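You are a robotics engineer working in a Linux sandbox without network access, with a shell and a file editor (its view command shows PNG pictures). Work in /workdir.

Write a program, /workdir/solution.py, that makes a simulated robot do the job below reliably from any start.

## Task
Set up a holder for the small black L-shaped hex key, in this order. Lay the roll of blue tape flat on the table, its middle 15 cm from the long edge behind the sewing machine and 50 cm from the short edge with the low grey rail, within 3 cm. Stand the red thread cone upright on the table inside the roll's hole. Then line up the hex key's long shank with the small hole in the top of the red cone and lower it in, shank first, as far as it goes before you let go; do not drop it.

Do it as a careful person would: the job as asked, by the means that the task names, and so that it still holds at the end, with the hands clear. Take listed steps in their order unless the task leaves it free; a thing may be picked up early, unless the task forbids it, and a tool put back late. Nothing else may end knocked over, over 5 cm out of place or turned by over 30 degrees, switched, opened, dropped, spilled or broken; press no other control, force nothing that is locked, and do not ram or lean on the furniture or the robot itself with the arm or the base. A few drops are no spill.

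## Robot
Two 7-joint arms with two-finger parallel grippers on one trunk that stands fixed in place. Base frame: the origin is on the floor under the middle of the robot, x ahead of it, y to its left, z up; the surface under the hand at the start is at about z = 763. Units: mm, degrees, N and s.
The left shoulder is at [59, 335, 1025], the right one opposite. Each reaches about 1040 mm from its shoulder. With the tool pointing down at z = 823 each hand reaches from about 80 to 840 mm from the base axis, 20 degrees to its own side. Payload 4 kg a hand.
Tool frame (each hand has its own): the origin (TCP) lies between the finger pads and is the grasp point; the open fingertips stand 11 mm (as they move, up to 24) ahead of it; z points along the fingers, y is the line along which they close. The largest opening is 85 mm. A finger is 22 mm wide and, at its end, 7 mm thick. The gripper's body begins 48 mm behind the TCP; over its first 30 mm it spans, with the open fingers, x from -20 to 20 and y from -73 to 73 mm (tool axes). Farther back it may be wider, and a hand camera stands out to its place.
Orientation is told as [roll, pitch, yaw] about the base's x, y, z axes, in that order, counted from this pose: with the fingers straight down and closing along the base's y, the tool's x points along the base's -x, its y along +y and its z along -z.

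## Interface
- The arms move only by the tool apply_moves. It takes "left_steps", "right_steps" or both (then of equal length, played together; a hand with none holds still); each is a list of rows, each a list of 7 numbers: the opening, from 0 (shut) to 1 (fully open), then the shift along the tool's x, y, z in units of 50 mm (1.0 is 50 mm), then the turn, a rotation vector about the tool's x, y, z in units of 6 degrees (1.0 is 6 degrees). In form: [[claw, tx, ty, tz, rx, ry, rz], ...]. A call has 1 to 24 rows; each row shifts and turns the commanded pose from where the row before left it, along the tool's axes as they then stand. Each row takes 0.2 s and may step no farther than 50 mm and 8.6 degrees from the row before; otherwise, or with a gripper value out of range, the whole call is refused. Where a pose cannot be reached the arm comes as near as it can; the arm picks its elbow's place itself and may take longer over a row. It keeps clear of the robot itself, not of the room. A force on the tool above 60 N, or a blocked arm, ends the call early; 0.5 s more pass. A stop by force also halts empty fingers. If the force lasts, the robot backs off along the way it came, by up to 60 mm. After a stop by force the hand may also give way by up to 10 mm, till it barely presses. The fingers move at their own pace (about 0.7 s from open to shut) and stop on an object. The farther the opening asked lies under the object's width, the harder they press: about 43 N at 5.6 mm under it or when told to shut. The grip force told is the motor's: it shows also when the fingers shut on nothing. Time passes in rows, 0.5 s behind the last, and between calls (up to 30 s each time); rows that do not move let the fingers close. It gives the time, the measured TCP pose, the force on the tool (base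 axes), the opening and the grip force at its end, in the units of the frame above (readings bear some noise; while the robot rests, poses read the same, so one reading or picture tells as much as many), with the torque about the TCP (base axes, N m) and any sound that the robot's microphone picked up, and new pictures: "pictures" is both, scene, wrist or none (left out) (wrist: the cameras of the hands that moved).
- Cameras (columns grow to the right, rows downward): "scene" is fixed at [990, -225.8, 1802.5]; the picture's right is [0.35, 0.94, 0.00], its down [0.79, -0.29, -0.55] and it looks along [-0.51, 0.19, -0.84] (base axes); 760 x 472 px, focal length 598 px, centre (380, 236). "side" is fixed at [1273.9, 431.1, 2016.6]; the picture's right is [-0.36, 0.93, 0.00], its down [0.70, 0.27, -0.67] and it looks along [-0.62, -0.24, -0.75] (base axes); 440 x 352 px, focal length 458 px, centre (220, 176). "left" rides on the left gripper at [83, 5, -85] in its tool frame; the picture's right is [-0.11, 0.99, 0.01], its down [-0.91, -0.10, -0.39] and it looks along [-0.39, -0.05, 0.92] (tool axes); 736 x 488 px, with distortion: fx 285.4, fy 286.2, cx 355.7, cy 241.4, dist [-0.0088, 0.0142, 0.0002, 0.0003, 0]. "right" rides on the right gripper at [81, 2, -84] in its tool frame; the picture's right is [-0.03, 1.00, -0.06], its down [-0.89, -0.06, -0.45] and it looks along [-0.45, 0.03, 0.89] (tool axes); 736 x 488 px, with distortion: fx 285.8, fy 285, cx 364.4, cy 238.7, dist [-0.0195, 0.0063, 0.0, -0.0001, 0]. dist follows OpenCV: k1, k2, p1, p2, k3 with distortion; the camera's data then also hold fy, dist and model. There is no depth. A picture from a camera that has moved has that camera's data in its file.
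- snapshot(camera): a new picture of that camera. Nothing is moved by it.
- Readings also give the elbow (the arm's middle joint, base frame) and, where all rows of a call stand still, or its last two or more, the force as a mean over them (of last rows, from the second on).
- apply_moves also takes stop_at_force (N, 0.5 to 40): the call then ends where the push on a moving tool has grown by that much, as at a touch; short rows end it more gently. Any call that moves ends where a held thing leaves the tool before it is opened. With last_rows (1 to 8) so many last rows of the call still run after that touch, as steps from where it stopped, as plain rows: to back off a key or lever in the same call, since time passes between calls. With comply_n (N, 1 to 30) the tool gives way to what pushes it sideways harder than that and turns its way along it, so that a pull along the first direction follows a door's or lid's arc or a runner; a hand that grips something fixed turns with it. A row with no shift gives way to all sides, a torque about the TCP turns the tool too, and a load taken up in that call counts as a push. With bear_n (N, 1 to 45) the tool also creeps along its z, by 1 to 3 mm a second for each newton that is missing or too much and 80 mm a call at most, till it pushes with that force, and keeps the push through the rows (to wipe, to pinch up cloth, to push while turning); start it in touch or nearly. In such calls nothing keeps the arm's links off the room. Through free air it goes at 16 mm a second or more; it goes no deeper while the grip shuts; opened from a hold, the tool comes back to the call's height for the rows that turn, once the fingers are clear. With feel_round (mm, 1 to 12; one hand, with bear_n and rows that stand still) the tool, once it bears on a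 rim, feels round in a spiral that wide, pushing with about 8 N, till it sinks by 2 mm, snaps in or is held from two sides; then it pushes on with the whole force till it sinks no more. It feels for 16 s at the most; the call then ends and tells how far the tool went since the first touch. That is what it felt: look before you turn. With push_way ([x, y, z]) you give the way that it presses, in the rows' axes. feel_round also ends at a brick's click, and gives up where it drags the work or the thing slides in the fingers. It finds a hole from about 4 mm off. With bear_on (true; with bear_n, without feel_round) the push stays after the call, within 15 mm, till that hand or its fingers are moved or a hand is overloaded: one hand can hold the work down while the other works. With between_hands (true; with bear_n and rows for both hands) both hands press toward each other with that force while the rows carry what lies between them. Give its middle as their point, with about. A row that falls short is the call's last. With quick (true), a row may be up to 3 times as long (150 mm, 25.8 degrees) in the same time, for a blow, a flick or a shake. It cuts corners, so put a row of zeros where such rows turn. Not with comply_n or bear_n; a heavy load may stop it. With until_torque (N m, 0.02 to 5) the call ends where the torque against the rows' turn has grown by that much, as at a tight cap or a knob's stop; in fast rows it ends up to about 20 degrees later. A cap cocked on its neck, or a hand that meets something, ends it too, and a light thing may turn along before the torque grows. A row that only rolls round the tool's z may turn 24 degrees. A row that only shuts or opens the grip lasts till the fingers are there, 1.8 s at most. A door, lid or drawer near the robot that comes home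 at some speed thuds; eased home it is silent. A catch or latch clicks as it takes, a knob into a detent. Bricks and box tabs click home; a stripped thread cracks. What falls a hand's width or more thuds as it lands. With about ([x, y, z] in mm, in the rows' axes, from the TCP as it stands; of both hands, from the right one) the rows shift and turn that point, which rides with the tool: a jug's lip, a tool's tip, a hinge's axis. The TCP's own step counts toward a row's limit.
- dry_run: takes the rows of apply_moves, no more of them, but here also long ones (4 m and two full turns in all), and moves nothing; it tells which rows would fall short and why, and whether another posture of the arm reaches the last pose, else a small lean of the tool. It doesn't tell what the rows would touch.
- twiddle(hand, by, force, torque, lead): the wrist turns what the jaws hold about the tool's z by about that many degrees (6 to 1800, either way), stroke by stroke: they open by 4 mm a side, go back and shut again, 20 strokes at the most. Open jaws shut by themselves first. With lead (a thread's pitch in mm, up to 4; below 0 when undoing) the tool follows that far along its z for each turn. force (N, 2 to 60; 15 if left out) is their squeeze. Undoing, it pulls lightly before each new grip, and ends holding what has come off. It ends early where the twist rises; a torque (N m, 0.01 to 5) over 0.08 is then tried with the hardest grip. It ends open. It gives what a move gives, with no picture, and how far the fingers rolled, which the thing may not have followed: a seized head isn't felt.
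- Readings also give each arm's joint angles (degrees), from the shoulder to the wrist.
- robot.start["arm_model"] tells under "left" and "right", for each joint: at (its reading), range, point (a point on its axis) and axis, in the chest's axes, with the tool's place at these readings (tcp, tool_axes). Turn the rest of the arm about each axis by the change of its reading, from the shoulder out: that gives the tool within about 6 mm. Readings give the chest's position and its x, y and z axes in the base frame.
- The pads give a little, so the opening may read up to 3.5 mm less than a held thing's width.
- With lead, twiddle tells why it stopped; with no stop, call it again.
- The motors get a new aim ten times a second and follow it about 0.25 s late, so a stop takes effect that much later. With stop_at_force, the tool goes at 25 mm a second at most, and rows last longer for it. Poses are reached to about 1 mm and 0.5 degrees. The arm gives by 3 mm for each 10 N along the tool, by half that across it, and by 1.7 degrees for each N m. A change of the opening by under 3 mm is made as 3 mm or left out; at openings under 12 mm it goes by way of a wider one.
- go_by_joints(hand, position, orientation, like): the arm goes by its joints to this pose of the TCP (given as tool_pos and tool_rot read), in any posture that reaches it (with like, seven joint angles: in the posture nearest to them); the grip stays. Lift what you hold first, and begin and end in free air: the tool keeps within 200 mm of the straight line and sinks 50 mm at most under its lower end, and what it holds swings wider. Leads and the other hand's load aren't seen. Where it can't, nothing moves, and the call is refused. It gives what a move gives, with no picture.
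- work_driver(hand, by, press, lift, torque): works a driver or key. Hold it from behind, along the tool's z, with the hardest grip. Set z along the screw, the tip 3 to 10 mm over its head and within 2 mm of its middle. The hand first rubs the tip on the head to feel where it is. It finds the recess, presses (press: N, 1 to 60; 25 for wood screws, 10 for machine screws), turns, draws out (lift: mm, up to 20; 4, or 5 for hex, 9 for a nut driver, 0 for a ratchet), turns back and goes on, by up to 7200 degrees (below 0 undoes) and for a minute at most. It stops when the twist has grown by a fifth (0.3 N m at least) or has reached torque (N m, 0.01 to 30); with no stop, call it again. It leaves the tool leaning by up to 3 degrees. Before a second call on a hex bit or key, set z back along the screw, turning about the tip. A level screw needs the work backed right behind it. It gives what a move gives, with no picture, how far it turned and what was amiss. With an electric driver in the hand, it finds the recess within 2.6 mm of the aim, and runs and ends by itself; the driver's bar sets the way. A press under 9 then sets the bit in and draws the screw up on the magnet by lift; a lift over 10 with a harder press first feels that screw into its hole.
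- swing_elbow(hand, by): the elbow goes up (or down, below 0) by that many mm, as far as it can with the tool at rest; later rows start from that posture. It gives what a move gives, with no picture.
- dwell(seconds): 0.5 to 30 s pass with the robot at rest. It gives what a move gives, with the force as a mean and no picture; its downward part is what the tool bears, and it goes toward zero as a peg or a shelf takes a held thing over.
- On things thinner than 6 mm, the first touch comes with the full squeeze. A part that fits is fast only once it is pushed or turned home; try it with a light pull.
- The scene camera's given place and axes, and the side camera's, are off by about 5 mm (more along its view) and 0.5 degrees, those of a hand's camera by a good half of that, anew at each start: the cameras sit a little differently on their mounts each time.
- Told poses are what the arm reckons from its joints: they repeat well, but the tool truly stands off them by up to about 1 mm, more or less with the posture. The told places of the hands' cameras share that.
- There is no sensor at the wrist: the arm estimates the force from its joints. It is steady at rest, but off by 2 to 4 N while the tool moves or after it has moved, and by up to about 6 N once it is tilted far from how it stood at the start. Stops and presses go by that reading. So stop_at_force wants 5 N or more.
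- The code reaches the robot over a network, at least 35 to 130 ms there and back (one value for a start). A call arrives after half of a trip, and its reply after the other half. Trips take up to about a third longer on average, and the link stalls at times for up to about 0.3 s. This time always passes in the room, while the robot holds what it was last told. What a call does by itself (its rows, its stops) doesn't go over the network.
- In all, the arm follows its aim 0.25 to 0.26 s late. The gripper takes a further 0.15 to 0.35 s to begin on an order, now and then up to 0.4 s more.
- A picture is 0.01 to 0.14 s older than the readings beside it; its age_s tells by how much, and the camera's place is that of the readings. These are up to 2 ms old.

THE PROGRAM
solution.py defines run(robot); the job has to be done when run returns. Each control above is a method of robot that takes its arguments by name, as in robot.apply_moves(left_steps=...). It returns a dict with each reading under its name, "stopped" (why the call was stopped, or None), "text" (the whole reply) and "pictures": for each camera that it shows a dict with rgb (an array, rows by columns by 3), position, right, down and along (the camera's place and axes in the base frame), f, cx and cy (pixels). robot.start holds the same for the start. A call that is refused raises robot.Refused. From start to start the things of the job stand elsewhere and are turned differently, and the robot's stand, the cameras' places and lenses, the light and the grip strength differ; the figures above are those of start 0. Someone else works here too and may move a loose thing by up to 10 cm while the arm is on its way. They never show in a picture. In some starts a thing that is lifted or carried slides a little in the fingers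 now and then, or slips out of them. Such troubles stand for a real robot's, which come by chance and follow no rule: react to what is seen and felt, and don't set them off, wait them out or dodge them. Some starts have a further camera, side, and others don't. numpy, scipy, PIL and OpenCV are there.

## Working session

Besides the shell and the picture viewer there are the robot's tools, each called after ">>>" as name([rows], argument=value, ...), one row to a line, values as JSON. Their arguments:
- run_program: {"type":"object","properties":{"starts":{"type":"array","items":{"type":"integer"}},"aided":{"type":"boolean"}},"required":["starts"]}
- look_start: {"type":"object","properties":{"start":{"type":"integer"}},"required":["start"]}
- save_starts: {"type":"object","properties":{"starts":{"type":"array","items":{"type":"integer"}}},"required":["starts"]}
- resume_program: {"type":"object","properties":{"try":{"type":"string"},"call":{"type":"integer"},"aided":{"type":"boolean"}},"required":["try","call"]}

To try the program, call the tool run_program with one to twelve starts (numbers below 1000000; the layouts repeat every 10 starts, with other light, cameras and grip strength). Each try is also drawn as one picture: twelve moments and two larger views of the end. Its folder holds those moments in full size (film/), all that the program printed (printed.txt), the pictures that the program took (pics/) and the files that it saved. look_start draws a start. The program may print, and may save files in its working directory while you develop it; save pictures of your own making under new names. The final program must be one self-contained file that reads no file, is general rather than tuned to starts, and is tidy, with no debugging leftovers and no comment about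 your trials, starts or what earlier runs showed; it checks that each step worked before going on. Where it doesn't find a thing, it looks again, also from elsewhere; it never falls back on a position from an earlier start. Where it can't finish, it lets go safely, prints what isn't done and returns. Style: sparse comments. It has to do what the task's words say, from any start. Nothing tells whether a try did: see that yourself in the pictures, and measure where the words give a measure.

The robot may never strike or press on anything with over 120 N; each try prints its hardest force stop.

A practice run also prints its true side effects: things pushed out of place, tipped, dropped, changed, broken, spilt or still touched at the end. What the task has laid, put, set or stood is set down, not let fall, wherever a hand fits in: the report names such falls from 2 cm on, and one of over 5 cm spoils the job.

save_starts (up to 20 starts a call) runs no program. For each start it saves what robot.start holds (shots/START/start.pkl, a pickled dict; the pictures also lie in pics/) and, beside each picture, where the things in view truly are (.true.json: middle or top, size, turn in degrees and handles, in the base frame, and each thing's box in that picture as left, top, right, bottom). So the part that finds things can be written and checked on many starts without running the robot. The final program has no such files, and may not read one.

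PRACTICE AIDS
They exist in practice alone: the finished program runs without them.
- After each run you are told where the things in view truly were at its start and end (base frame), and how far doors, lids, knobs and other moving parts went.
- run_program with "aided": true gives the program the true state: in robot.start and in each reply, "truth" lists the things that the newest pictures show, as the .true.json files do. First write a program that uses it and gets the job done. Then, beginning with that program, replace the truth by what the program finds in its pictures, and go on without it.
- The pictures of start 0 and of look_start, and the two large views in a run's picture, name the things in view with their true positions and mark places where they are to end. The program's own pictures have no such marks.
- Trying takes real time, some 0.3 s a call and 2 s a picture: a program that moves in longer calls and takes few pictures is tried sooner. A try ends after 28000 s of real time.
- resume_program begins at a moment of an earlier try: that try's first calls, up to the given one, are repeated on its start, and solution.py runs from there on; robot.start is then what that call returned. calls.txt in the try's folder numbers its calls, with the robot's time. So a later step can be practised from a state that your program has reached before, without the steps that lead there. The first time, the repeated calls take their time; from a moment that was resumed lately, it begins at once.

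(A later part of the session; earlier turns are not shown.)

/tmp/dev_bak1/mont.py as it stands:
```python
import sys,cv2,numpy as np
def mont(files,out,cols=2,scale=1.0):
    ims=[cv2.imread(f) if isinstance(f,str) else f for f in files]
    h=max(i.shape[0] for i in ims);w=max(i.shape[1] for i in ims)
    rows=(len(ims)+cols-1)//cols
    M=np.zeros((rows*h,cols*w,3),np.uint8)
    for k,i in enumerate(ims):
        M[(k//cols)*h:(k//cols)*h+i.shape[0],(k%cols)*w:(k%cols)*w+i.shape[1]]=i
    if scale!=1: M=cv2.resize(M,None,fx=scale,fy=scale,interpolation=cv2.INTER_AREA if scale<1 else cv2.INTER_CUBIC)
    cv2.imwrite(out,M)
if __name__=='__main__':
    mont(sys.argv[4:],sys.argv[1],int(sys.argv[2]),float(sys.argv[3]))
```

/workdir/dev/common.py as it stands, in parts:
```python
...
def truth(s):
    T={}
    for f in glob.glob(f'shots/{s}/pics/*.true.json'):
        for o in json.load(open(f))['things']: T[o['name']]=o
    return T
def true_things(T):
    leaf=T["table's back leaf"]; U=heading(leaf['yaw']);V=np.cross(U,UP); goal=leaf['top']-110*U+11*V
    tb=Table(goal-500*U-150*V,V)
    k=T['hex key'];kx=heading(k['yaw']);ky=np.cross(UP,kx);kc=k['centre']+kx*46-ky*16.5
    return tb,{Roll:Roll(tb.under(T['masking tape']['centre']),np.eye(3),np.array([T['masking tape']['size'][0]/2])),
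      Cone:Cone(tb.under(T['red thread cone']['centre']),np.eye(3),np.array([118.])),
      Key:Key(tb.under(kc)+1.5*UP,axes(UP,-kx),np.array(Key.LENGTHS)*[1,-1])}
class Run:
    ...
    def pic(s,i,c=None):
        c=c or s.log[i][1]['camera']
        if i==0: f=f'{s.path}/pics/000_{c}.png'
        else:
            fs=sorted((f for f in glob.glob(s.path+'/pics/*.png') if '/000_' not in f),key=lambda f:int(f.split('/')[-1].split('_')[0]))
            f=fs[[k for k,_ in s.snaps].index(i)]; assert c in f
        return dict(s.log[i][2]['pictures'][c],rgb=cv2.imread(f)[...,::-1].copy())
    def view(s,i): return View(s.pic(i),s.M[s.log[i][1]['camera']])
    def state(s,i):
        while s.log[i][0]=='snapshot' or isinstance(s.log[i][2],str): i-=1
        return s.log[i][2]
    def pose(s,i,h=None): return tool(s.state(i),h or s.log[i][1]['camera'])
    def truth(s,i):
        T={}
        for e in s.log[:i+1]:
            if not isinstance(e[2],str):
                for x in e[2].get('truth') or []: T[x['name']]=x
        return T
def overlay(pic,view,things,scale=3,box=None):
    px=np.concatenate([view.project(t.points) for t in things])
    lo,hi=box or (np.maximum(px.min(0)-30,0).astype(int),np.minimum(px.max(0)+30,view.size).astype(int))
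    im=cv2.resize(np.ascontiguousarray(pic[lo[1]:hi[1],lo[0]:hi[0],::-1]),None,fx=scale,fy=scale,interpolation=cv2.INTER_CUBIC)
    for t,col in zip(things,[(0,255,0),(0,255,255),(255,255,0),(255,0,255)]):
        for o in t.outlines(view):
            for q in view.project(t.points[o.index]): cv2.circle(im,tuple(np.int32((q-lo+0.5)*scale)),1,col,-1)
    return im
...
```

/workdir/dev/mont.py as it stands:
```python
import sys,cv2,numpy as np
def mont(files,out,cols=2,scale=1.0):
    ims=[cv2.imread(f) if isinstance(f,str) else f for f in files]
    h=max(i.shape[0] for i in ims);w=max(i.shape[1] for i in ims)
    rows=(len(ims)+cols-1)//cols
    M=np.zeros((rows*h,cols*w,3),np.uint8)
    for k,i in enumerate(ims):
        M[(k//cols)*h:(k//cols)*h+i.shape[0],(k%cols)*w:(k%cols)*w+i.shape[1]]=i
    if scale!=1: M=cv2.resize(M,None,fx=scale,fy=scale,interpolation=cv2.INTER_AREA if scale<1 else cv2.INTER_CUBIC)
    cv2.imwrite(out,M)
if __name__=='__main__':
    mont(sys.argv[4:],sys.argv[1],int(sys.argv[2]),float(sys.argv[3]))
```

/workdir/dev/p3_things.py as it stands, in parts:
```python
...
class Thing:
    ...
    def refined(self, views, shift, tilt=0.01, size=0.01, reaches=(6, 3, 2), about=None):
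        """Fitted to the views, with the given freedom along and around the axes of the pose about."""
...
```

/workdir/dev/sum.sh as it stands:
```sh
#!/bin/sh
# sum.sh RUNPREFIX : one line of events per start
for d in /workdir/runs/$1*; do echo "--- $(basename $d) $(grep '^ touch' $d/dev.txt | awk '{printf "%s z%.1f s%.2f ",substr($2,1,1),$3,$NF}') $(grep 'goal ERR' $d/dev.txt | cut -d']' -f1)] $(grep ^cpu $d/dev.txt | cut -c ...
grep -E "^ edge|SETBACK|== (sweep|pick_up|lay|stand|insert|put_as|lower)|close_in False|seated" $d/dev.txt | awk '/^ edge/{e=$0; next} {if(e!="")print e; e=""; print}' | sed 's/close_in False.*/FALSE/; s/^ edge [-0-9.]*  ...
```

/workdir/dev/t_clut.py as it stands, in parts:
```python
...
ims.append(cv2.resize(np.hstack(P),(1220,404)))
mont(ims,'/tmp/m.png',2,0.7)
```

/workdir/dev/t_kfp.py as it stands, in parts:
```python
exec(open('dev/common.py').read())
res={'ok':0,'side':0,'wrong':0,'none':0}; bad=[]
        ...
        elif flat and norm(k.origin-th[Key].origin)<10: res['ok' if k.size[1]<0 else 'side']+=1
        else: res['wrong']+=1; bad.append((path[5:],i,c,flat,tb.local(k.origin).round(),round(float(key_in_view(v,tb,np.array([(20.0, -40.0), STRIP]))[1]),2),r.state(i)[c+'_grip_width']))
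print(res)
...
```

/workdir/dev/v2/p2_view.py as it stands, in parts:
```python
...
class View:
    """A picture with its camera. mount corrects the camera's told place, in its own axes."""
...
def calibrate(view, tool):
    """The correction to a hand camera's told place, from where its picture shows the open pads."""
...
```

>>> run_program(starts=[103,105,107,109,111,114], aided=true)

```text
start 103: the program ran to its end; ended at 292 s after 190 calls; force stops 0; side effects: none; picture: runs/029_start103/film.png
truly, at the start (base frame, mm): masking tape middle [733.0, 197.0, 770.0], turned 108.0 degrees; table's back leaf top [621.0, 147.0, 758.0], turned 92.0 degrees; red thread cone middle [532.0, 157.0, 817.0], turned 130.0 degrees; hex key middle [581.0, -180.0, 760.0], turned -29.0 degrees; blue thread cone middle [653.0, 409.0, 817.0], turned 129.0 degrees
truly, at the end (base frame, mm): masking tape middle [635.0, 41.0, 770.0], turned 109.0 degrees; table's back leaf top [621.0, 147.0, 758.0], turned 92.0 degrees; red thread cone middle [634.0, 41.0, 817.0], turned 130.0 degrees; hex key middle [611.0, 37.0, 833.0], turned 2.0 degrees; blue thread cone middle [653.0, 409.0, 817.0], turned 129.0 degrees; brown thread cone middle [817.0, 584.0, 844.0], turned 92.0 degrees; brown patch middle [916.0, -116.0, 861.0], its own corners [[983.0, -173.0, 861.0], [960.0, -40.0, 861.0], [849.0, -58.0, 861.0], [872.0, -192.0, 861.0]], 100% lying open; brown patch middle [917.0, -116.0, 858.0], its own corners [[983.0, -173.0, 858.0], [968.0, -44.0, 858.0], [856.0, -53.0, 858.0], [867.0, -188.0, 858.0]], 100% lying open; brown patch middle [919.0, -116.0, 859.0], its own corners [[978.0, -182.0, 859.0], [978.0, -53.0, 859.0], [860.0, -51.0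, 859.0], [865.0, -186.0, 859.0]], 100% lying open; brown patch middle [905.0, -308.0, 776.0], its own corners [[931.0, -392.0, 776.0], [983.0, -267.0, 776.0], [878.0, -224.0, 776.0], [827.0, -350.0, 776.0]], 100% lying open; brown patch middle [906.0, -310.0, 775.0], its own corners [[937.0, -392.0, 775.0], [982.0, -264.0, 775.0], [869.0, -231.0, 775.0], [830.0, -355.0, 775.0]], 100% lying open; tied bundle of patches middle [914.0, -117.0, 841.0], turned 93.0 degrees
truly, parts that move: foot lifter lever turns from 0 (shut) to 80 (open) degrees: 80 at the start, 80 to 80 on the way, 80 at the end; foot pressure knob turns from -180 (shut) to 180 (open) degrees: 0 at the start, 0 to 0 on the way, 0 at the end; winder latch turns from 0 (shut) to 22 (open) degrees: 0 at the start, 0 to 0 on the way, 0 at the end; presser foot slides from 0 (shut) to 12 (open) mm: 12 at the start, 12 to 12 on the way, 12 at the end
The holder is set up, with the key in it.

start 105: the program ran to its end; ended at 507 s after 285 calls; force stops 0; side effects: none; picture: runs/029_start105/film.png
truly, at the start (base frame, mm): masking tape middle [418.0, 43.0, 773.0], turned 156.0 degrees; table's back leaf top [435.0, 123.0, 761.0], turned 89.0 degrees; red thread cone middle [565.0, 276.0, 820.0], turned -168.0 degrees; hex key middle [350.0, -317.0, 762.0], turned 175.0 degrees; brown patch middle [715.0, -155.0, 863.0], its own corners [[779.0, -215.0, 863.0], [763.0, -81.0, 863.0], [652.0, -94.0, 863.0], [667.0, -228.0, 863.0]], 100% lying open; brown patch middle [717.0, -155.0, 860.0], its own corners [[779.0, -215.0, 860.0], [771.0, -86.0, 860.0], [659.0, -89.0, 860.0], [662.0, -224.0, 860.0]], 100% lying open; brown patch middle [718.0, -155.0, 862.0],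 its own corners [[774.0, -224.0, 862.0], [781.0, -95.0, 862.0], [663.0, -86.0, 862.0], [661.0, -222.0, 862.0]], 100% lying open; tied bundle of patches middle [713.0, -155.0, 843.0], turned 90.0 degrees; blue thread cone middle [476.0, 382.0, 820.0], turned 107.0 degrees; tied bundle of patches middle [716.0, -153.0, 811.0], turned 92.0 degrees; tied bundle of patches middle [715.0, -152.0, 778.0], turned 91.0 degrees
truly, at the end (base frame, mm): masking tape middle [439.0, 12.0, 773.0], turned 155.0 degrees; table's back leaf top [435.0, 123.0, 761.0], turned 89.0 degrees; red thread cone middle [438.0, 12.0, 820.0], turned -167.0 degrees; hex key middle [416.0, 3.0, 835.0], turned 24.0 degrees; blue thread cone middle [476.0, 382.0, 820.0], turned 107.0 degrees; brown thread cone middle [653.0, 550.0, 847.0], turned 89.0 degrees; brown patch middle [696.0, -346.0, 779.0], its own corners [[717.0, -431.0, 779.0], [776.0, -309.0, 779.0], [674.0, -260.0, 779.0], [615.0, -383.0, 779.0]], 100% lying open; brown patch middle [696.0, -347.0, 778.0], its own corners [[722.0, -431.0, 778.0], [774.0, -306.0, 778.0], [663.0, -267.0, 778.0], [618.0, -388.0, 778.0]], 100% lying open; brown patch middle [715.0, -155.0, 863.0], its own corners [[779.0, -215.0, 863.0], [763.0, -81.0, 863.0], [652.0, -94.0, 863.0], [667.0, -228.0, 863.0]], 100% lying open; brown patch middle [717.0, -155.0, 860.0], its own corners [[779.0, -215.0, 860.0], [771.0, -86.0, 860.0], [659.0, -89.0, 860.0], [662.0, -224.0, 860.0]], 100% lying open; brown patch middle [718.0, -155.0, 862.0], its own corners [[774.0, -224.0, 862.0], [781.0, -95.0, 862.0], [663.0, -86.0, 862.0], [661.0, -222.0, 862.0]], 100% lying open; tied bundle of patches middle [698.0, -347.0, 769.0], turned 61.0 degrees
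truly, parts that move: foot lifter lever turns from 0 (shut) to 80 (open) degrees: 80 at the start, 80 to 80 on the way, 80 at the end; winder latch turns from 0 (shut) to 22 (open) degrees: 0 at the start, 0 to 0 on the way, 0 at the end; foot pressure knob turns from -180 (shut) to 180 (open) degrees: 0 at the start, 0 to 0 on the way, 0 at the end; handwheel turns from 0 (shut) to 360 (open) degrees: -0 at the start, -0 to -0 on the way, -0 at the end; presser foot slides from 0 (shut) to 12 (open) mm: 12 at the start, 12 to 12 on the way, 12 at the end; bobbin slide plate slides from 0 (shut) to 50 (open) mm: 0 at the start, 0 to 0 on the way, 0 at the end
Setback: the hex key does not sit in the fingers as it should
The holder is set up, with the key in it.

start 107: the program ran to its end; ended at 583 s after 361 calls; force stops 0; side effects: none; picture: runs/029_start107/film.png
truly, at the start (base frame, mm): masking tape middle [450.0, 67.0, 773.0], turned 60.0 degrees; table's back leaf top [402.0, 143.0, 760.0], turned 91.0 degrees; red thread cone middle [305.0, 195.0, 819.0], turned 170.0 degrees; hex key middle [403.0, -180.0, 761.0], turned -157.0 degrees; brown patch middle [693.0, -124.0, 863.0], its own corners [[759.0, -182.0, 862.0], [738.0, -48.0, 862.0], [627.0, -65.0, 863.0], [648.0, -199.0, 863.0]], 100% lying open; brown patch middle [694.0, -124.0, 860.0], its own corners [[759.0, -181.0, 860.0], [746.0, -53.0, 860.0], [634.0, -60.0, 860.0], [643.0, -196.0, 860.0]], 100% lying open; brown patch middle [696.0, -124.0, 861.0], its own corners [[754.0, -191.0, 861.0], [756.0, -62.0, 861.0], [638.0, -58.0, 861.0], [641.0, -193.0, 861.0]], 100% lying open; tied bundle of patches middle [691.0, -125.0, 845.0], turned 93.0 degrees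; tied bundle of patches middle [694.0, -122.0, 814.0], turned 94.0 degrees; blue thread cone middle [436.0, 414.0, 819.0], turned 33.0 degrees; tied bundle of patches middle [692.0, -121.0, 779.0], turned 94.0 degrees
truly, at the end (base frame, mm): masking tape middle [412.0, 36.0, 773.0], turned 59.0 degrees; table's back leaf top [402.0, 143.0, 760.0], turned 91.0 degrees; red thread cone middle [412.0, 36.0, 819.0], turned 170.0 degrees; hex key middle [386.0, 38.0, 834.0], turned 1.0 degrees; blue thread cone middle [436.0, 414.0, 819.0], turned 33.0 degrees; brown thread cone middle [603.0, 578.0, 846.0], turned 91.0 degrees; brown patch middle [678.0, -317.0, 778.0], its own corners [[703.0, -401.0, 778.0], [756.0, -276.0, 778.0], [653.0, -232.0, 778.0], [600.0, -357.0, 778.0]], 100% lying open; brown patch middle [680.0, -318.0, 777.0], its own corners [[709.0, -401.0, 777.0], [756.0, -274.0, 777.0], [644.0, -238.0, 777.0], [604.0, -361.0, 777.0]], 100% lying open; brown patch middle [693.0, -124.0, 863.0], its own corners [[759.0, -182.0, 862.0], [738.0, -48.0, 862.0], [627.0, -65.0, 863.0], [648.0, -199.0, 863.0]], 100% lying open; brown patch middle [694.0, -124.0, 860.0], its own corners [[759.0, -181.0, 860.0], [746.0, -53.0, 860.0], [634.0, -60.0, 860.0], [643.0, -196.0, 860.0]], 100% lying open; brown patch middle [696.0, -124.0, 861.0], its own corners [[754.0, -191.0, 861.0], [756.0, -62.0, 861.0], [638.0, -58.0, 861.0], [641.0, -193.0, 861.0]], 100% lying open
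truly, parts that move: foot lifter lever turns from 0 (shut) to 80 (open) degrees: 80 at the start, 80 to 80 on the way, 80 at the end; winder latch turns from 0 (shut) to 22 (open) degrees: 0 at the start, 0 to 0 on the way, 0 at the end; foot pressure knob turns from -180 (shut) to 180 (open) degrees: 0 at the start, 0 to 0 on the way, 0 at the end
Setback: the cone is no longer where it was
Setback: the key does not go all the way into the cone
The holder is set up, with the key in it.

start 109: the program ran to its end; ended at 320 s after 177 calls; force stops 0; side effects: none; picture: runs/029_start109/film.png
truly, at the start (base frame, mm): masking tape middle [500.0, 0.0, 767.0], turned 141.0 degrees; table's back leaf top [401.0, 81.0, 754.0], turned 93.0 degrees; red thread cone middle [402.0, 222.0, 814.0], turned -17.0 degrees; hex key middle [367.0, -359.0, 756.0], turned 156.0 degrees; brown patch middle [702.0, -175.0, 855.0], its own corners [[770.0, -231.0, 855.0], [744.0, -98.0, 855.0], [634.0, -119.0, 855.0], [659.0, -252.0, 855.0]], 100% lying open; brown patch middle [703.0, -176.0, 852.0], its own corners [[770.0, -231.0, 852.0], [752.0, -103.0, 852.0], [640.0, -114.0, 852.0], [654.0, -249.0, 852.0]], 100% lying open; brown patch middle [705.0, -176.0, 853.0], its own corners [[765.0, -240.0, 853.0], [762.0, -111.0, 853.0], [644.0, -111.0, 853.0], [652.0, -246.0, 853.0]], 100% lying open; tied bundle of patches middle [700.0, -176.0, 837.0], turned 95.0 degrees; tied bundle of patches middle [702.0, -174.0, 806.0], turned 96.0 degrees; tied bundle of patches middle [701.0, -173.0, 773.0], turned 96.0 degrees; blue thread cone middle [408.0, 348.0, 814.0], turned 138.0 degrees; foot lifter lever middle [805.0, 73.0, 869.0], turned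 to 80.0 degrees (shut 0.0, open 80.0)
truly, at the end (base frame, mm): masking tape middle [416.0, -28.0, 767.0], turned 142.0 degrees; table's back leaf top [401.0, 81.0, 754.0], turned 93.0 degrees; red thread cone middle [416.0, -28.0, 814.0], turned -16.0 degrees; hex key middle [439.0, -36.0, 829.0], turned 161.0 degrees; blue thread cone middle [408.0, 348.0, 814.0], turned 138.0 degrees; brown thread cone middle [587.0, 523.0, 841.0], turned 93.0 degrees; brown patch middle [695.0, -368.0, 771.0], its own corners [[723.0, -451.0, 771.0], [772.0, -325.0, 771.0], [666.0, -284.0, 771.0], [618.0, -411.0, 771.0]], 100% lying open; brown patch middle [696.0, -369.0, 770.0], its own corners [[728.0, -451.0, 770.0], [771.0, -322.0, 770.0], [657.0, -291.0, 770.0], [621.0, -416.0, 770.0]], 100% lying open; brown patch middle [702.0, -175.0, 855.0], its own corners [[770.0, -231.0, 855.0], [744.0, -98.0, 855.0], [634.0, -119.0, 855.0], [659.0, -252.0, 855.0]], 100% lying open; brown patch middle [703.0, -176.0, 852.0], its own corners [[770.0, -231.0, 852.0], [752.0, -103.0, 852.0], [640.0, -114.0, 852.0], [654.0, -249.0, 852.0]], 100% lying open; brown patch middle [705.0, -176.0, 853.0], its own corners [[765.0, -240.0, 853.0], [762.0, -111.0, 853.0], [644.0, -111.0, 853.0], [652.0, -246.0, 853.0]], 100% lying open; tied bundle of patches middle [698.0, -368.0, 762.0], turned 66.0 degrees
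truly, parts that move: foot lifter lever turns from 0 (shut) to 80 (open) degrees: 80 at the start, 80 to 80 on the way, 80 at the end; foot pressure knob turns from -180 (shut) to 180 (open) degrees: 0 at the start, 0 to 0 on the way, 0 at the end; winder latch turns from 0 (shut) to 22 (open) degrees: 0 at the start, 0 to 0 on the way, 0 at the end; bobbin slide plate slides from 0 (shut) to 50 (open) mm: 0 at the start, 0 to 0 on the way, 0 at the end; presser foot slides from 0 (shut) to 12 (open) mm: 12 at the start, 12 to 12 on the way, 12 at the end
The holder is set up, with the key in it.

start 111: the program ran to its end; ended at 225 s after 135 calls; force stops 0; side effects: none; picture: runs/029_start111/film.png
truly, at the start (base frame, mm): masking tape middle [706.0, -33.0, 765.0], turned -5.0 degrees; table's back leaf top [739.0, 37.0, 752.0], turned 45.0 degrees; red thread cone middle [803.0, 217.0, 811.0], turned 128.0 degrees; hex key middle [413.0, -147.0, 753.0], turned 124.0 degrees
truly, at the end (base frame, mm): masking tape middle [670.0, -44.0, 765.0], turned -4.0 degrees; table's back leaf top [739.0, 37.0, 752.0], turned 45.0 degrees; red thread cone middle [669.0, -42.0, 811.0], turned 128.0 degrees; hex key middle [666.0, -18.0, 826.0], turned -81.0 degrees; blue thread cone middle [957.0, 207.0, 811.0], turned 86.0 degrees; brown patch middle [597.0, -480.0, 768.0], its own corners [[553.0, -556.0, 768.0], [680.0, -509.0, 768.0], [641.0, -403.0, 768.0], [513.0, -451.0, 768.0]], 100% lying open; brown patch middle [597.0, -482.0, 767.0], its own corners [[557.0, -560.0, 767.0], [681.0, -507.0, 767.0], [629.0, -401.0, 767.0], [512.0, -457.0, 767.0]], 100% lying open; brown patch middle [746.0, -358.0, 856.0], its own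 corners [[749.0, -446.0, 856.0], [832.0, -338.0, 856.0], [743.0, -269.0, 856.0], [660.0, -377.0, 856.0]], 100% lying open; tied bundle of patches middle [599.0, -483.0, 759.0], turned 17.0 degrees; brown patch middle [746.0, -359.0, 854.0], its own corners [[750.0, -445.0, 853.0], [834.0, -347.0, 854.0], [751.0, -271.0, 854.0], [659.0, -370.0, 854.0]], 100% lying open; brown patch middle [747.0, -360.0, 855.0], its own corners [[739.0, -448.0, 855.0], [834.0, -360.0, 855.0], [756.0, -272.0, 855.0], [660.0, -368.0, 855.0]], 100% lying open; tied bundle of patches middle [744.0, -357.0, 837.0], turned 46.0 degrees
truly, parts that move: foot lifter lever turns from 0 (shut) to 80 (open) degrees: 80 at the start, 80 to 80 on the way, 80 at the end; foot pressure knob turns from -180 (shut) to 180 (open) degrees: 0 at the start, 0 to 0 on the way, 0 at the end; thread take-up lever turns from -2 (shut) to 58 (open) degrees: 0 at the start, 0 to 0 on the way, 0 at the end
The holder is set up, with the key in it.

start 114: the program ran to its end; ended at 454 s after 233 calls; force stops 0; side effects: none; picture: runs/029_start114/film.png
truly, at the start (base frame, mm): masking tape middle [293.0, -53.0, 770.0], turned -156.0 degrees; table's back leaf top [357.0, 28.0, 758.0], turned 87.0 degrees; red thread cone middle [294.0, 283.0, 817.0], turned -136.0 degrees; hex key middle [468.0, -277.0, 760.0], turned 127.0 degrees; brown patch middle [629.0, -258.0, 863.0], its own corners [[690.0, -321.0, 863.0], [679.0, -186.0, 863.0], [567.0, -195.0, 863.0], [578.0, -331.0, 863.0]], 100% lying open; brown patch middle [630.0, -259.0, 860.0], its own corners [[691.0, -321.0, 860.0], [686.0, -191.0, 860.0], [574.0, -191.0, 860.0], [573.0, -327.0, 860.0]], 100%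 lying open; brown patch middle [631.0, -259.0, 861.0], its own corners [[684.0, -330.0, 861.0], [696.0, -201.0, 861.0], [578.0, -189.0, 861.0], [572.0, -324.0, 861.0]], 100% lying open; tied bundle of patches middle [627.0, -259.0, 844.0], turned 89.0 degrees; blue thread cone middle [407.0, 281.0, 817.0], turned 90.0 degrees; tied bundle of patches middle [630.0, -257.0, 812.0], turned 90.0 degrees; foot lifter lever middle [758.0, -23.0, 873.0], turned to 80.0 degrees (shut 0.0, open 80.0); foot pressure knob middle [815.0, -36.0, 1030.0], turned to 0.0 degrees (shut -180.0, open 180.0); tied bundle of patches middle [628.0, -256.0, 777.0], turned 90.0 degrees; brown thread cone middle [588.0, 448.0, 844.0], turned 87.0 degrees; winder latch middle [837.0, 186.0, 1020.0], turned to 0.0 degrees (shut 0.0, open 22.0); gold bobbin middle [838.0, 162.0, 1023.0], turned 87.0 degrees
truly, at the end (base frame, mm): masking tape middle [360.0, -78.0, 770.0], turned -156.0 degrees; table's back leaf top [357.0, 28.0, 758.0], turned 87.0 degrees; red thread cone middle [360.0, -78.0, 817.0], turned -136.0 degrees; hex key middle [383.0, -90.0, 833.0], turned 153.0 degrees; blue thread cone middle [407.0, 281.0, 817.0], turned 90.0 degrees; brown thread cone middle [588.0, 448.0, 844.0], turned 87.0 degrees; brown patch middle [629.0, -258.0, 863.0], its own corners [[690.0, -321.0, 863.0], [679.0, -186.0, 863.0], [567.0, -195.0, 863.0], [578.0, -331.0, 863.0]], 100% lying open; brown patch middle [630.0, -259.0, 860.0], its own corners [[691.0, -321.0, 860.0], [686.0, -191.0, 860.0], [574.0, -191.0, 860.0], [573.0, -327.0, 860.0]], 100% lying open; brown patch middle [631.0, -259.0, 861.0], its own corners [[684.0, -330.0, 861.0], [696.0, -201.0, 861.0], [578.0, -189.0, 861.0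], [572.0, -324.0, 861.0]], 100% lying open; tied bundle of patches middle [627.0, -259.0, 844.0], turned 89.0 degrees; brown patch middle [601.0, -449.0, 775.0], its own corners [[620.0, -535.0, 775.0], [682.0, -414.0, 775.0], [582.0, -363.0, 775.0], [520.0, -484.0, 775.0]], 100% lying open; brown patch middle [603.0, -451.0, 773.0], its own corners [[626.0, -536.0, 773.0], [682.0, -412.0, 773.0], [572.0, -369.0, 773.0], [523.0, -489.0, 773.0]], 100% lying open
truly, parts that move: foot lifter lever turns from 0 (shut) to 80 (open) degrees: 80 at the start, 80 to 80 on the way, 80 at the end; foot pressure knob turns from -180 (shut) to 180 (open) degrees: 0 at the start, 0 to 0 on the way, 0 at the end; winder latch turns from 0 (shut) to 22 (open) degrees: 0 at the start, 0 to 0 on the way, 0 at the end; bobbin slide plate slides from 0 (shut) to 50 (open) mm: 0 at the start, 0 to 0 on the way, 0 at the end; presser foot slides from 0 (shut) to 12 (open) mm: 12 at the start, 12 to 12 on the way, 12 at the end
The holder is set up, with the key in it.
```

```bash
cd /workdir && dev/sum.sh 029; grep -B14 -A22 "SETBACK" runs/029_start105/dev.txt | sed 's/ q \[.*\]  */ /' | cut -c1-200
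```

```text
--- 029_start103 r z758.5 s1.00 l z758.8 s0.97  goal ERR [-2.1  2.2  1. ] cpu 16.3
lay_roll;e 1.7 U245 V118.5 a121.1;sw;e 0.4 U296 V121.9 a61.2;sw;e 2.1 U322 V83.0 a0.3;sw;e 2.1 U319 V19.8 a-0.4;lay_roll; FALSE; FALSE;pick_up;stand_cone;pick_up;insert_key;e -0.3 U320 V21.7 a-0.4; FALSE;e 0.9 U321 V22.4 a-0.3;sw;e -0.4 U319 V19.9 a0.1;pick_up;lower_key; seated True;
--- 029_start105 r z761.3 s0.95 l z761.2 s0.97  goal ERR [-5.3 -0.7 -0.4] cpu 43.8
lay_roll;e -2.0 U188 V19.4 a-86.5;sw;e -2.1 U224 V66.4 a1.4;sw;e -2.1 U230 V17.8 a-0.7;lay_roll;pick_up;stand_cone;pick_up;insert_key;e -2.1 U231 V16.9 a-0.3;pick_up;lower_key;!! SETBACK the hex key does not sit in the fingers as it should;put_aside; seated False;insert_key;e -4.1 U609 V269.5 a153.6;sw;e -3.4 U608 V256.0 a173.9;sw;e -4.2 U577 V75.2 a170.5;sw;e -3.1 U626 V116.5 a85.7;sw;e -2.6 U665 V71.7 a-3.0;sw;e -4.3 U670 V17.7 a-0.9;pick_up;lower_key; seated True;
--- 029_start107 r z760.8 s1.00 l z759.9 s1.00  goal ERR [-2.6  1.5 -0.1] cpu 49.5
lay_roll;e -0.2 U285 V86.4 a-111.1;sw;e -2.0 U357 V51.6 a-117.7;sw;e -1.6 U404 V54.5 a-57.7;sw;e -2.9 U422 V97.5 a0.5;sw;e -2.9 U425 V17.4 a-0.0;lay_roll;pick_up;stand_cone;pick_up;insert_key;e -2.8 U426 V17.8 a-0.2;pick_up;lower_key;lower_key;!! SETBACK the cone is no longer where it was;put_aside; seated False;insert_key;e -2.5 U375 V211.0 a1.0;sw;e -2.1 U379 V55.7 a1.7;sw;e -2.6 U383 V18.4 a-0.4;pick_up;lower_key;lower_key;lower_key;!! SETBACK the key does not go all the way into the cone;put_aside; seated False;insert_key;e -2.6 U376 V206.6 a1.5;sw;e -2.1 U378 V56.6 a1.2;sw;e -2.6 U384 V19.6 a-0.5;pick_up;lower_key; seated True;
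--- 029_start109 r z755.1 s0.91 l z755.0 s0.94  goal ERR [-2.2  0.8  0.1] cpu 21.1
lay_roll;e 1.2 U207 V50.3 a-62.7;sw;e 0.9 U185 V43.8 a-89.5;sw;e 1.1 U260 V42.9 a-87.9;sw;e 0.7 U299 V90.5 a0.2;sw;e 0.6 U305 V17.7 a-0.6;lay_roll;pick_up;stand_cone;pick_up;insert_key;e 0.7 U305 V19.9 a-0.6;pick_up;lower_key; seated True;
--- 029_start111 r z752.1 s0.95 l z0.0 s0.68  goal ERR [-0.2  4.7 -0.3] cpu 12.3
lay_roll;e -3.7 U271 V-0.3 a-79.7;sw;e -2.9 U307 V46.8 a-0.4;sw;e -2.9 U308 V18.4 a-0.3;lay_roll;pick_up;stand_cone;pick_up;insert_key;e -3.9 U309 V19.6 a-0.3;pick_up;lower_key; seated True;
--- 029_start114 r z759.0 s1.00 l z758.5 s0.92  goal ERR [-3.1  2.9 -0.7] cpu 33.3
lay_roll;e -2.0 U352 V250.6 a-39.5;sw;e -1.3 U268 V151.9 a-39.0;sw;e -1.5 U347 V227.1 a-46.4;sw;e -1.6 U359 V265.7 a7.1;sw;e -1.4 U367 V77.3 a12.5;sw;e -0.9 U324 V111.4 a90.7;sw;e -1.0 U335 V111.4 a92.5;sw;e -0.6 U375 V72.3 a0.0;sw;e -0.6 U380 V18.9 a0.0;lay_roll;pick_up;stand_cone;pick_up;insert_key;e -1.7 U381 V20.0 a-0.2;pick_up;lower_key; seated True;
   #128 apply left t 230.3 [461.6  33.3 995.7] F [2.3, 3.2, -1.2] w 3.3 21.7 
== lower_key
 hold hex key at [451.   12.5 948.1] size [ 92.  -34.2] tilt 2.4  ERR [ 0.  -0.5 -1.9] true tilt 91 size 95.0 shares ['0.50', '0.81'] moved [-2.1 -1.6 -0.6] [-2.5 -0.1 -0.1]
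 cone_in red cone at [438.3  10.8 819.9] size [118.6] tilt 0.2  ERR [ 0.3 -1.2 -0.1] true tilt 0 size 68.0
   #131 apply left t 231.7 [465.   36.8 996. ] F [0.6, 1.4, -1.5] w 3.3 21.7 
 feel short 0.0
 hold hex key at [453.5  17.7 948.2] size [ 92.  -34.2] tilt 0.7  ERR [-0.5 -0.3 -1.8] true tilt 89 size 95.0 shares ['0.47', '0.81'] moved [-0.5  0.3  0.7] [0.8 0.6 0.3]
 cone_in red cone at [438.3  11.  820. ] size [118.8] tilt 0.1  ERR [ 0.3 -1.  -0. ] true tilt 0 size 68.0
   #134 apply left t 233.6 [464.7  36.7 985.3] F [1.9, 1.7, -0.7] w 3.3 21.6 
 feel short 0.0
 hold hex key at [453.2  17.  937.7] size [ 92.  -34.2] tilt 1.4  ERR [ 0.2 -0.  -2.3] true tilt 89 size 95.0 shares ['0.44', '0.89'] moved [0.  0.1 1.4] [ 1.1  0.5 -0. ]
   #137 apply left t 237.0 [464.9  39.7 947.3] F [0.8, 2.3, -1.5] w 3.3 22.3 
 feel short 0.0
 hold hex key at [454.2  17.9 901. ] size [ 92.  -34.2] tilt 1.5  ERR [ 0.2 -1.1 -1. ] true tilt 91 size 95.0 shares ['0.25', '0.69'] moved [ 0.   0.9 -0.3] [-1.  -0.3 -0.3]
!! SETBACK the hex key does not sit in the fingers as it should
   #140 apply left t 239.2 [464.5  39.6 995.4] F [1.4, 1.1, -1.5] w 3.3 22.0 
== recover
   #141 go_by right t 241.3 [ 399.7 -355.  1105.8] F [0.7, -0.4, 0.9] w 84.9 0.0 dq 5 
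 locate 2 roll at [437.    8.5 772.8] size [55.9] tilt 0.0  ERR [-2.  -3.5 -0.2] true tilt 0 size 110.0
 locate 2 red cone at [437.7  10.3 819.9] size [118.] tilt 0.0  ERR [-0.3 -1.7 -0.1] true tilt 0 size 68.0
== put_aside
   #144 apply left t 246.7 [593.1 131.5 812.6] F [1.3, -0.3, -0.6] w 3.3 21.9 
== set_down
 hold hex key at [560.1 164.9 799.4] size [ 92.  -34.2] tilt 91.6  ERR [3.1 0.9 0.4] true tilt 1 size 95.0 shares ['0.53'] moved [1.5 2.6 0.2] [1.7 0.1 1.5]
   #146 apply left t 247.7 [588.2 133.9 805.2] F [0.5, 0.0, -0.1] w 3.3 21.5 
 hold hex key at [555.2 167.4 791.5] size [ 92.  -34.2] tilt 90.5  ERR [3.2 0.4 0.5] true tilt 3 size 95.0 shares ['0.47'] moved [-0.1 -0.5 -0.4] [ 0.4 -0.4  0.1]
   #148 apply left t 248.6 [588.7 133.7 804.1] F [1.9, -0.4, -1.4] w 3.3 21.9 
   #149 apply left t 249.3 [588.8 133.6 804.1] F [2.0, -0.7, -0.8] w 3.3 21.5 
   #150 apply left t 251.9 [589.  133.3 785. ] F [0.5, -0.8, 1.3] w 3.3 21.9 stopped in row 10 (left hand): the force on the tool changed by as much as was asked; the commanded pose now lies on the ro
   #151 apply left t 253.2 [589.6 133.1 785. ] F [0.4, 0.0, 1.7] w 3.3 21.3 stopped in row 3 (left hand): the force on the tool changed by as much as was asked; the commanded pose now lies on the row'
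 feel short 18.6
   #152 apply left t 254.7 [589.7 133.  785.2] F [0.7, -0.4, 1.5] w 20.1 0.1 
   #153 apply left t 256.1 [589.6 134.  829.9] F [0.6, 0.5, 0.0] w 20.1 0.1 
== survey
   #154 apply left t 258.0 [590.7 138.2 990.8] F [0.7, -0.6, -0.6] w 20.1 0.2 
   #155 go_by left t 262.2 [ 408.4  305.8 1097.4] F [1.3, -0.4, -0.7] w 20.1 0.1 dq 2 
   #156 apply left t 264.2 [ 408.5  305.8 1097.3] F [1.3, -0.3, -0.7] w 85.2 0.1 
```

```bash
cd /workdir && awk '/== pick_up/{n++} n>=3' runs/029_start107/dev.txt | awk '/== pick_up/{s=1} /== recover|release/{s=0} s' | sed 's/ q \[.*\]  */ /; s/hex key at//; s/size \[[^]]*\]//; s/ size 95.0//; s/stopped in row \([0-9]*\).*/STOP\1/; s/ apply / /' | cut -c1-170
```

```text
== pick_up
   #145 right t 255.1 [247.8 -43.  775.8] F [-1.3, 0.1, -0.2] w 3.3 29.4 
   #146 right t 256.4 [248.2 -42.7 803.2] F [-2.1, 0.1, -0.2] w 3.3 29.6 
 hold  [266.8 -88.3 788.5]  tilt 90.2  ERR [-0.2 -1.3 -0.5] true tilt 0 shares ['0.97'] moved [ 0.1 -0.5  0.6] [-0.2 -0.4 -0.4]
   #148 right t 260.6 [ 384.3 -117.3  804. ] F [-1.6, 1.2, -0.2] w 3.3 29.5 
   #149 go_by left t 264.3 [ 374.5  172.4 1034.1] F [-2.1, -1.5, -3.1] w 85.1 0.1 dq 4 
 cone_in red cone at [413.5  35.8 818.9]  tilt 0.1  ERR [ 1.5 -0.2 -0.1] true tilt 0 size 68.0
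   #151 right t 269.7 [381.6  22.6 995.6] F [-5.6, -3.0, -3.6] w 3.3 29.5 
== lower_key
 hold  [399.4  33.3 949.3]  tilt 4.7  ERR [ 0.4 -4.7 -0.7] true tilt 90 shares ['0.92', '0.75'] moved [-0.4 -0.3 -1.1] [-4.2 -0.2 -1.9]
 cone_in red cone at [409.9  37.6 819.1]  tilt 0.2  ERR [-2.1  1.6  0.1] true tilt 0 size 68.0
   #154 right t 271.3 [376.1  22.4 996. ] F [-4.1, -2.0, -3.1] w 3.3 29.5 
 feel short 0.0
 hold  [393.3  35.8 950. ]  tilt 2.0  ERR [ 0.3 -5.2 -1. ] true tilt 95 shares ['0.81', '0.72'] moved [ 0.1 -0.   0.9] [-1.9 -1.  -0.8]
 cone_in red cone at [410.2  38.5 819.1]  tilt 0.3  ERR [-1.8  2.5  0.1] true tilt 0 size 68.0
   #157 right t 273.3 [377.9  23.6 983.2] F [-4.1, -0.7, -2.4] w 3.3 29.3 
 feel short 0.0
 hold  [394.3  37.4 936.9]  tilt 1.2  ERR [ 1.3 -5.6 -1.1] true tilt 97 shares ['0.83', '0.64'] moved [-0.2  0.2 -0. ] [-1.1 -0.1 -0.5]
   #160 right t 275.6 [376.5  22.1 970.1] F [-4.3, -2.4, -3.5] w 3.3 29.5 STOP8
   #161 right t 276.8 [376.   22.7 970. ] F [-2.8, -3.3, -2.2] w 3.3 29.7 STOP3
 feel short 23.3
   #162 right t 278.1 [376.5  22.8 996. ] F [-4.4, -1.5, -2.4] w 3.3 29.4 
== lower_key
 hold  [392.5  38.4 950.4]  tilt 0.9  ERR [ 0.5 -4.6 -0.6] true tilt 97 shares ['0.94', '0.64'] moved [ 0.1 -0.4  0.1] [1.3 0.3 0.6]
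!! SETBACK the cone is no longer where it was
   #165 right t 279.3 [376.8  22.7 995.8] F [-4.1, -1.8, -2.1] w 3.3 29.2 
== pick_up
   #227 right t 385.6 [249.9 -85.3 775.8] F [-0.8, 0.0, 0.3] w 3.3 29.5 
   #228 right t 387.2 [249.8 -85.6 804.3] F [-1.4, 0.4, -0.7] w 3.3 29.7 
 hold  [ 267.1 -131.4  789.5]  tilt 90.1  ERR [-0.9 -1.4 -0.5] true tilt 0 shares ['0.97'] moved [-0.4 -0.6  0.5] [-0.2 -0.3  0.1]
   #230 right t 390.8 [ 384.8 -118.5  803.6] F [-1.1, 1.6, 0.4] w 3.3 29.3 
   #231 go_by left t 394.4 [ 374.3  171.5 1034.2] F [-1.1, -3.2, -2.7] w 85.1 0.2 dq 4 
 cone_in red cone at [413.2  35.3 818.8]  tilt 0.1  ERR [ 1.2 -0.7 -0.2] true tilt 0 size 68.0
   #233 right t 399.8 [381.6  22.3 997.4] F [-2.3, -3.0, -4.0] w 3.3 29.4 
== lower_key
 hold  [399.2  33.7 951. ]  tilt 4.2  ERR [ 0.2 -3.3 -1. ] true tilt 91 shares ['0.89', '0.75'] moved [ 0.7 -0.2 -1.1] [-4.   0.7 -1.8]
 cone_in red cone at [410.1  37.5 818.9]  tilt 0.1  ERR [-1.9  1.5 -0.1] true tilt 0 size 68.0
   #236 right t 401.4 [377.7  22.4 997.6] F [-2.9, -2.7, -2.4] w 3.3 29.8 
 feel short 0.0
 hold  [394.   36.3 951.2]  tilt 1.2  ERR [ 0.  -3.7 -0.8] true tilt 94 shares ['0.83', '0.69'] moved [-0.3  0.2  0.3] [-0.8  0.1 -0.5]
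 cone_in red cone at [410.1  38.3 819. ]  tilt 0.2  ERR [-1.9  2.3 -0. ] true tilt 0 size 68.0
   #239 right t 403.3 [378.   22.9 983.6] F [-3.7, -1.6, -3.2] w 3.3 29.7 
 feel short 0.0
 hold  [394.1  36.6 937.3]  tilt 1.3  ERR [ 1.1 -4.4 -1.7] true tilt 95 shares ['0.81', '0.69'] moved [-0.4 -0.1 -0.1] [-1.1 -0.3 -0.6]
   #242 right t 405.9 [376.7  23.  970.2] F [-4.2, -2.6, -1.2] w 3.3 29.9 STOP8
   #243 right t 407.1 [375.9  22.5 969.8] F [-2.9, -2.5, -1.1] w 3.3 29.4 STOP3
 feel short 23.1
   #244 right t 408.4 [376.5  24.1 996.5] F [-3.9, -0.7, -3.0] w 3.3 29.9 
== lower_key
 hold  [392.8  38.  950.2]  tilt 1.2  ERR [ 0.8 -5.  -0.8] true tilt 96 shares ['0.81', '0.64'] moved [ 0.3 -0.   0.3] [-0.8 -0.1 -0.3]
 cone_in red cone at [410.3  38.7 819. ]  tilt 0.4  ERR [-1.7  2.7  0. ] true tilt 0 size 68.0
   #247 right t 410.4 [377.8  22.9 983.2] F [-4.3, -0.7, -2.9] w 3.3 29.8 
 feel short 0.0
 hold  [393.5  37.3 937.2]  tilt 0.9  ERR [ 1.5 -5.7 -1.8] true tilt 97 shares ['0.72', '0.61'] moved [-0.5 -0.2  0.3] [-0.8  0.  -0.4]
   #250 right t 412.7 [376.6  22.2 970.2] F [-2.5, -1.9, -1.9] w 3.3 29.8 STOP8
   #251 right t 413.9 [376.7  23.2 970.3] F [-2.5, -2.1, -3.2] w 3.3 29.1 STOP3
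 feel short 23.8
   #252 right t 415.3 [377.   23.5 995.9] F [-3.7, -3.1, -4.3] w 3.3 29.5 
== lower_key
 hold  [391.9  40.  951.5]  tilt 3.9  ERR [-0.1 -4.   0.5] true tilt 97 shares ['0.78', '0.72'] moved [ 1.  -1.2 -1.5] [3.6 1.  1.8]
 cone_in red cone at [413.5  36.2 819.1]  tilt 0.4  ERR [1.5 0.2 0.1] true tilt 0 size 68.0
   #255 right t 416.7 [381.   21.8 995.5] F [-3.8, -1.6, -3.0] w 3.3 29.9 
 feel short 0.0
 hold  [397.4  35.6 949.5]  tilt 0.5  ERR [ 0.4 -3.4 -0.5] true tilt 94 shares ['0.92', '0.83'] moved [-0.1  1.2  0.3] [-0.4 -0.2 -0.2]
 cone_in red cone at [411.   37.5 819.3]  tilt 0.6  ERR [-1.   1.5  0.3] true tilt 0 size 68.0
   #258 right t 417.9 [376.9  23.2 995.4] F [-2.5, -0.5, -2.6] w 3.3 30.0 
 feel short 0.0
 hold  [393.6  36.3 949.4]  tilt 2.0  ERR [ 0.6 -4.7 -0.6] true tilt 94 shares ['0.83', '0.72'] moved [-0.2 -0.   0.5] [-1.5 -0.5 -0.6]
 cone_in red cone at [411.2  37.6 819.4]  tilt 0.9  ERR [-0.8  1.6  0.4] true tilt 0 size 68.0
   #261 right t 419.7 [378.1  22.6 984.4] F [-3.1, -2.0, -3.5] w 3.3 29.1 
 feel short 0.0
 hold  [394.2  37.3 938.3]  tilt 0.5  ERR [ 1.2 -4.7 -0.7] true tilt 96 shares ['0.83', '0.75'] moved [-0.2  0.3  0.4] [-0.7  0.1 -0.3]
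   #264 right t 422.1 [376.6  21.8 969.7] F [-3.8, -2.9, -2.6] w 3.3 29.8 STOP8
   #265 right t 423.3 [376.5  21.3 969.7] F [-1.9, -0.7, -0.9] w 3.3 29.2 STOP3
 feel short 22.2
   #266 right t 424.7 [376.9  22.5 995.8] F [-4.5, -1.2, -3.1] w 3.3 29.6 
!! SETBACK the key does not go all the way into the cone
   #267 right t 425.4 [377.1  22.2 996.7] F [-4.1, -2.1, -2.3] w 3.3 29.7 
== pick_up
   #328 right t 530.4 [249.1 -85.8 774.4] F [-1.1, 1.8, 0.5] w 3.3 29.4 
   #329 right t 531.7 [249.  -85.8 802.6] F [0.4, 0.4, -1.1] w 3.3 29.7 
 hold  [ 268.8 -131.2  789.4]  tilt 90.1  ERR [-0.2 -1.2  0.4] true tilt 0 shares ['0.97'] moved [-0.  -0.   0.3] [-0.2 -0.2  0.1]
   #331 right t 535.3 [ 382.6 -117.7  802.2] F [-1.4, 0.9, 0.2] w 3.3 29.5 
   #332 go_by left t 537.4 [ 439.4  163.7 1044. ] F [-0.9, -1.6, -0.6] w 85.1 0.0 dq 1 
 cone_in red cone at [413.6  35.8 819. ]  tilt 0.2  ERR [ 1.6 -0.2 -0. ] true tilt 0 size 68.0
   #334 right t 542.8 [379.5  24.6 995.9] F [-3.1, -1.0, -3.6] w 3.3 29.4 
== lower_key
 hold  [398.3  36.3 949.6]  tilt 0.2  ERR [-0.7 -1.7 -0.4] true tilt 91 shares ['0.94', '0.72'] moved [ 0.8  0.3 -2.7] [-0.1  2.  -0. ]
 cone_in red cone at [410.5  37.2 819.1]  tilt 0.3  ERR [-1.5  1.2  0.1] true tilt 0 size 68.0
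   #337 right t 544.1 [375.1  25.6 996.3] F [-2.8, -0.6, -2.5] w 3.3 29.8 
 feel short 0.0
 hold  [394.   37.3 949.8]  tilt 0.6  ERR [-0.  -1.7 -0.2] true tilt 90 shares ['0.94', '0.72'] moved [-0.5  0.3  0.5] [-0.3 -0.1 -0.2]
 cone_in red cone at [410.4  37.  819.2]  tilt 0.4  ERR [-1.6  1.   0.2] true tilt 0 size 68.0
   #340 right t 545.9 [374.9  26.  983.9] F [-3.7, -2.4, -3.8] w 3.3 29.1 
 feel short 0.0
 hold  [393.5  37.6 937.7]  tilt 0.2  ERR [-0.5 -1.4 -0.3] true tilt 91 shares ['0.97', '0.75'] moved [ 0.3 -0.4 -0.7] [0.4 0.4 0.2]
   #343 right t 549.3 [373.6  25.9 947.3] F [-4.7, -3.1, -3.7] w 3.3 29.0 
 feel short 0.0
 hold  [392.2  37.4 901.5]  tilt 0.2  ERR [ 0.2 -1.6 -0.5] true tilt 91 shares ['0.86', '0.75'] moved [-0.  -0.4  0.1] [-0.1 -0.3 -0. ]
   #346 right t 552.3 [371.8  25.5 893.1] F [-2.3, -1.5, -3.8] w 3.3 29.5 
 feel short 0.0
   #347 right t 556.1 [371.2  25.3 880.2] F [-2.4, -2.2, -3.4] w 3.3 29.1 STOP16
 feel short 7.1
```

```bash
cd /workdir && cat > /tmp/a.py <<'E'
exec(open('dev/common.py').read())
r=Run('029_start107')
for i,c in r.snaps[:6]:
    if r.state(i)[c+'_grip_width']>84:
        m,s=calibrate(View(r.pic(i)),r.pose(i)); print(i,c,m,s)
        if s>0.9: r.M[c]=m
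ims=[]
for pair in ((155,156),(163,164),(338,339)):
    T=r.truth(pair[1]); tb,th=true_things(T); cone=replace(th[Cone],roll=th[Roll])
    vs=[r.view(i) for i in pair]
    for sel in (vs,vs[:1],vs[1:]):
        c,s=cone.refined(sel,(8,8,0.01),0.3,0.3,reaches=(12,8,5,3,2)); print(pair,c.origin-cone.origin,np.round(s,2))
    c,s=cone.refined(vs,(8,8,0.01),0.3,0.3,reaches=(12,8,5,3,2))
    if pair[0]==163: ims=[overlay(r.pic(i)['rgb'],v,[c],1,((0,0),(736,488))) for i,v in zip(pair,vs)]
cv2.imwrite('/tmp/m.png',np.hstack(ims))
E
OMP_NUM_THREADS=1 python /tmp/a.py
```

```text
3 right [-1.58 -4.31 -4.63] 0.5641025641025641
4 left [-2.2   0.41  3.24] 0.7435897435897436
7 right [ 0.55 -1.62  2.71] 1.0
16 left [-2.05  0.69  3.06] 1.0
23 right [-1.75 -4.02 -4.45] 0.5641025641025641
24 left [-2.24  0.57  2.95] 0.7307692307692307
(155, 156) [-1.98  2.63  0.  ] [0.24 0.31]
(155, 156) [-2.32  2.61  0.  ] [0.25]
(155, 156) [1.4  0.04 0.  ] [0.91]
(163, 164) [-2.11  2.69  0.  ] [0.15 0.23]
(163, 164) [-2.63  2.69  0.  ] [0.18]
(163, 164) [ 1.37 -0.04  0.  ] [0.91]
(338, 339) [-1.94  1.23  0.  ] [0.36 0.21]
(338, 339) [-2.16  1.32  0.  ] [0.37]
(338, 339) [ 1.35 -0.17  0.  ] [0.9]
```

View /tmp/m.png

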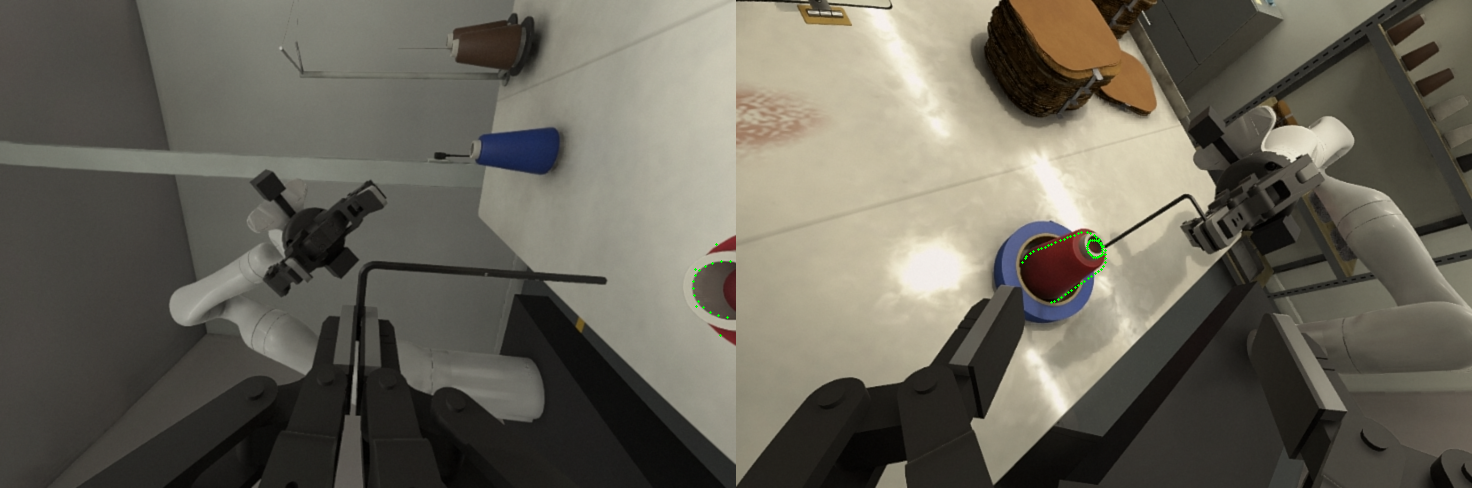

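```bash
cd /workdir && cat > /tmp/a.py <<'E'
exec(open('dev/common.py').read())
r=Run('029_start107')
for i in (147,153,159,339): print(r.truth(i)['hex key'])
print(r.truth(339)['red thread cone'])
E
OMP_NUM_THREADS=1 python /tmp/a.py; grep -l "== lower_key" runs/*/dev.txt | wc -l
```

```text
{'name': 'hex key', 'centre': [267.0, -87.0, 789.0], 'size': [95.0, 36.0, 3.0], 'yaw': 92.0, 'tilt': 0, 'foot_top_z': [787.0, 790.0], 'handles': [[284.0, -96.0, 788.0]]}
{'name': 'hex key', 'centre': [399.0, 38.0, 950.0], 'size': [95.0, 36.0, 3.0], 'yaw': -47.0, 'tilt': 90, 'foot_top_z': [902.0, 997.0], 'handles': [[415.0, 38.0, 940.0]]}
{'name': 'hex key', 'centre': [393.0, 43.0, 938.0], 'size': [95.0, 36.0, 3.0], 'yaw': -61.0, 'tilt': 97, 'foot_top_z': [890.0, 986.0], 'handles': [[409.0, 44.0, 928.0]]}
{'name': 'hex key', 'centre': [394.0, 39.0, 950.0], 'size': [95.0, 36.0, 3.0], 'yaw': -101.0, 'tilt': 90, 'foot_top_z': [903.0, 998.0], 'handles': [[411.0, 40.0, 941.0]]}
{'name': 'red thread cone', 'centre': [412.0, 36.0, 819.0], 'size': [68.0, 68.0, 118.0], 'yaw': 170.0, 'tilt': 0, 'foot_top_z': [760.0, 878.0]}
29
```

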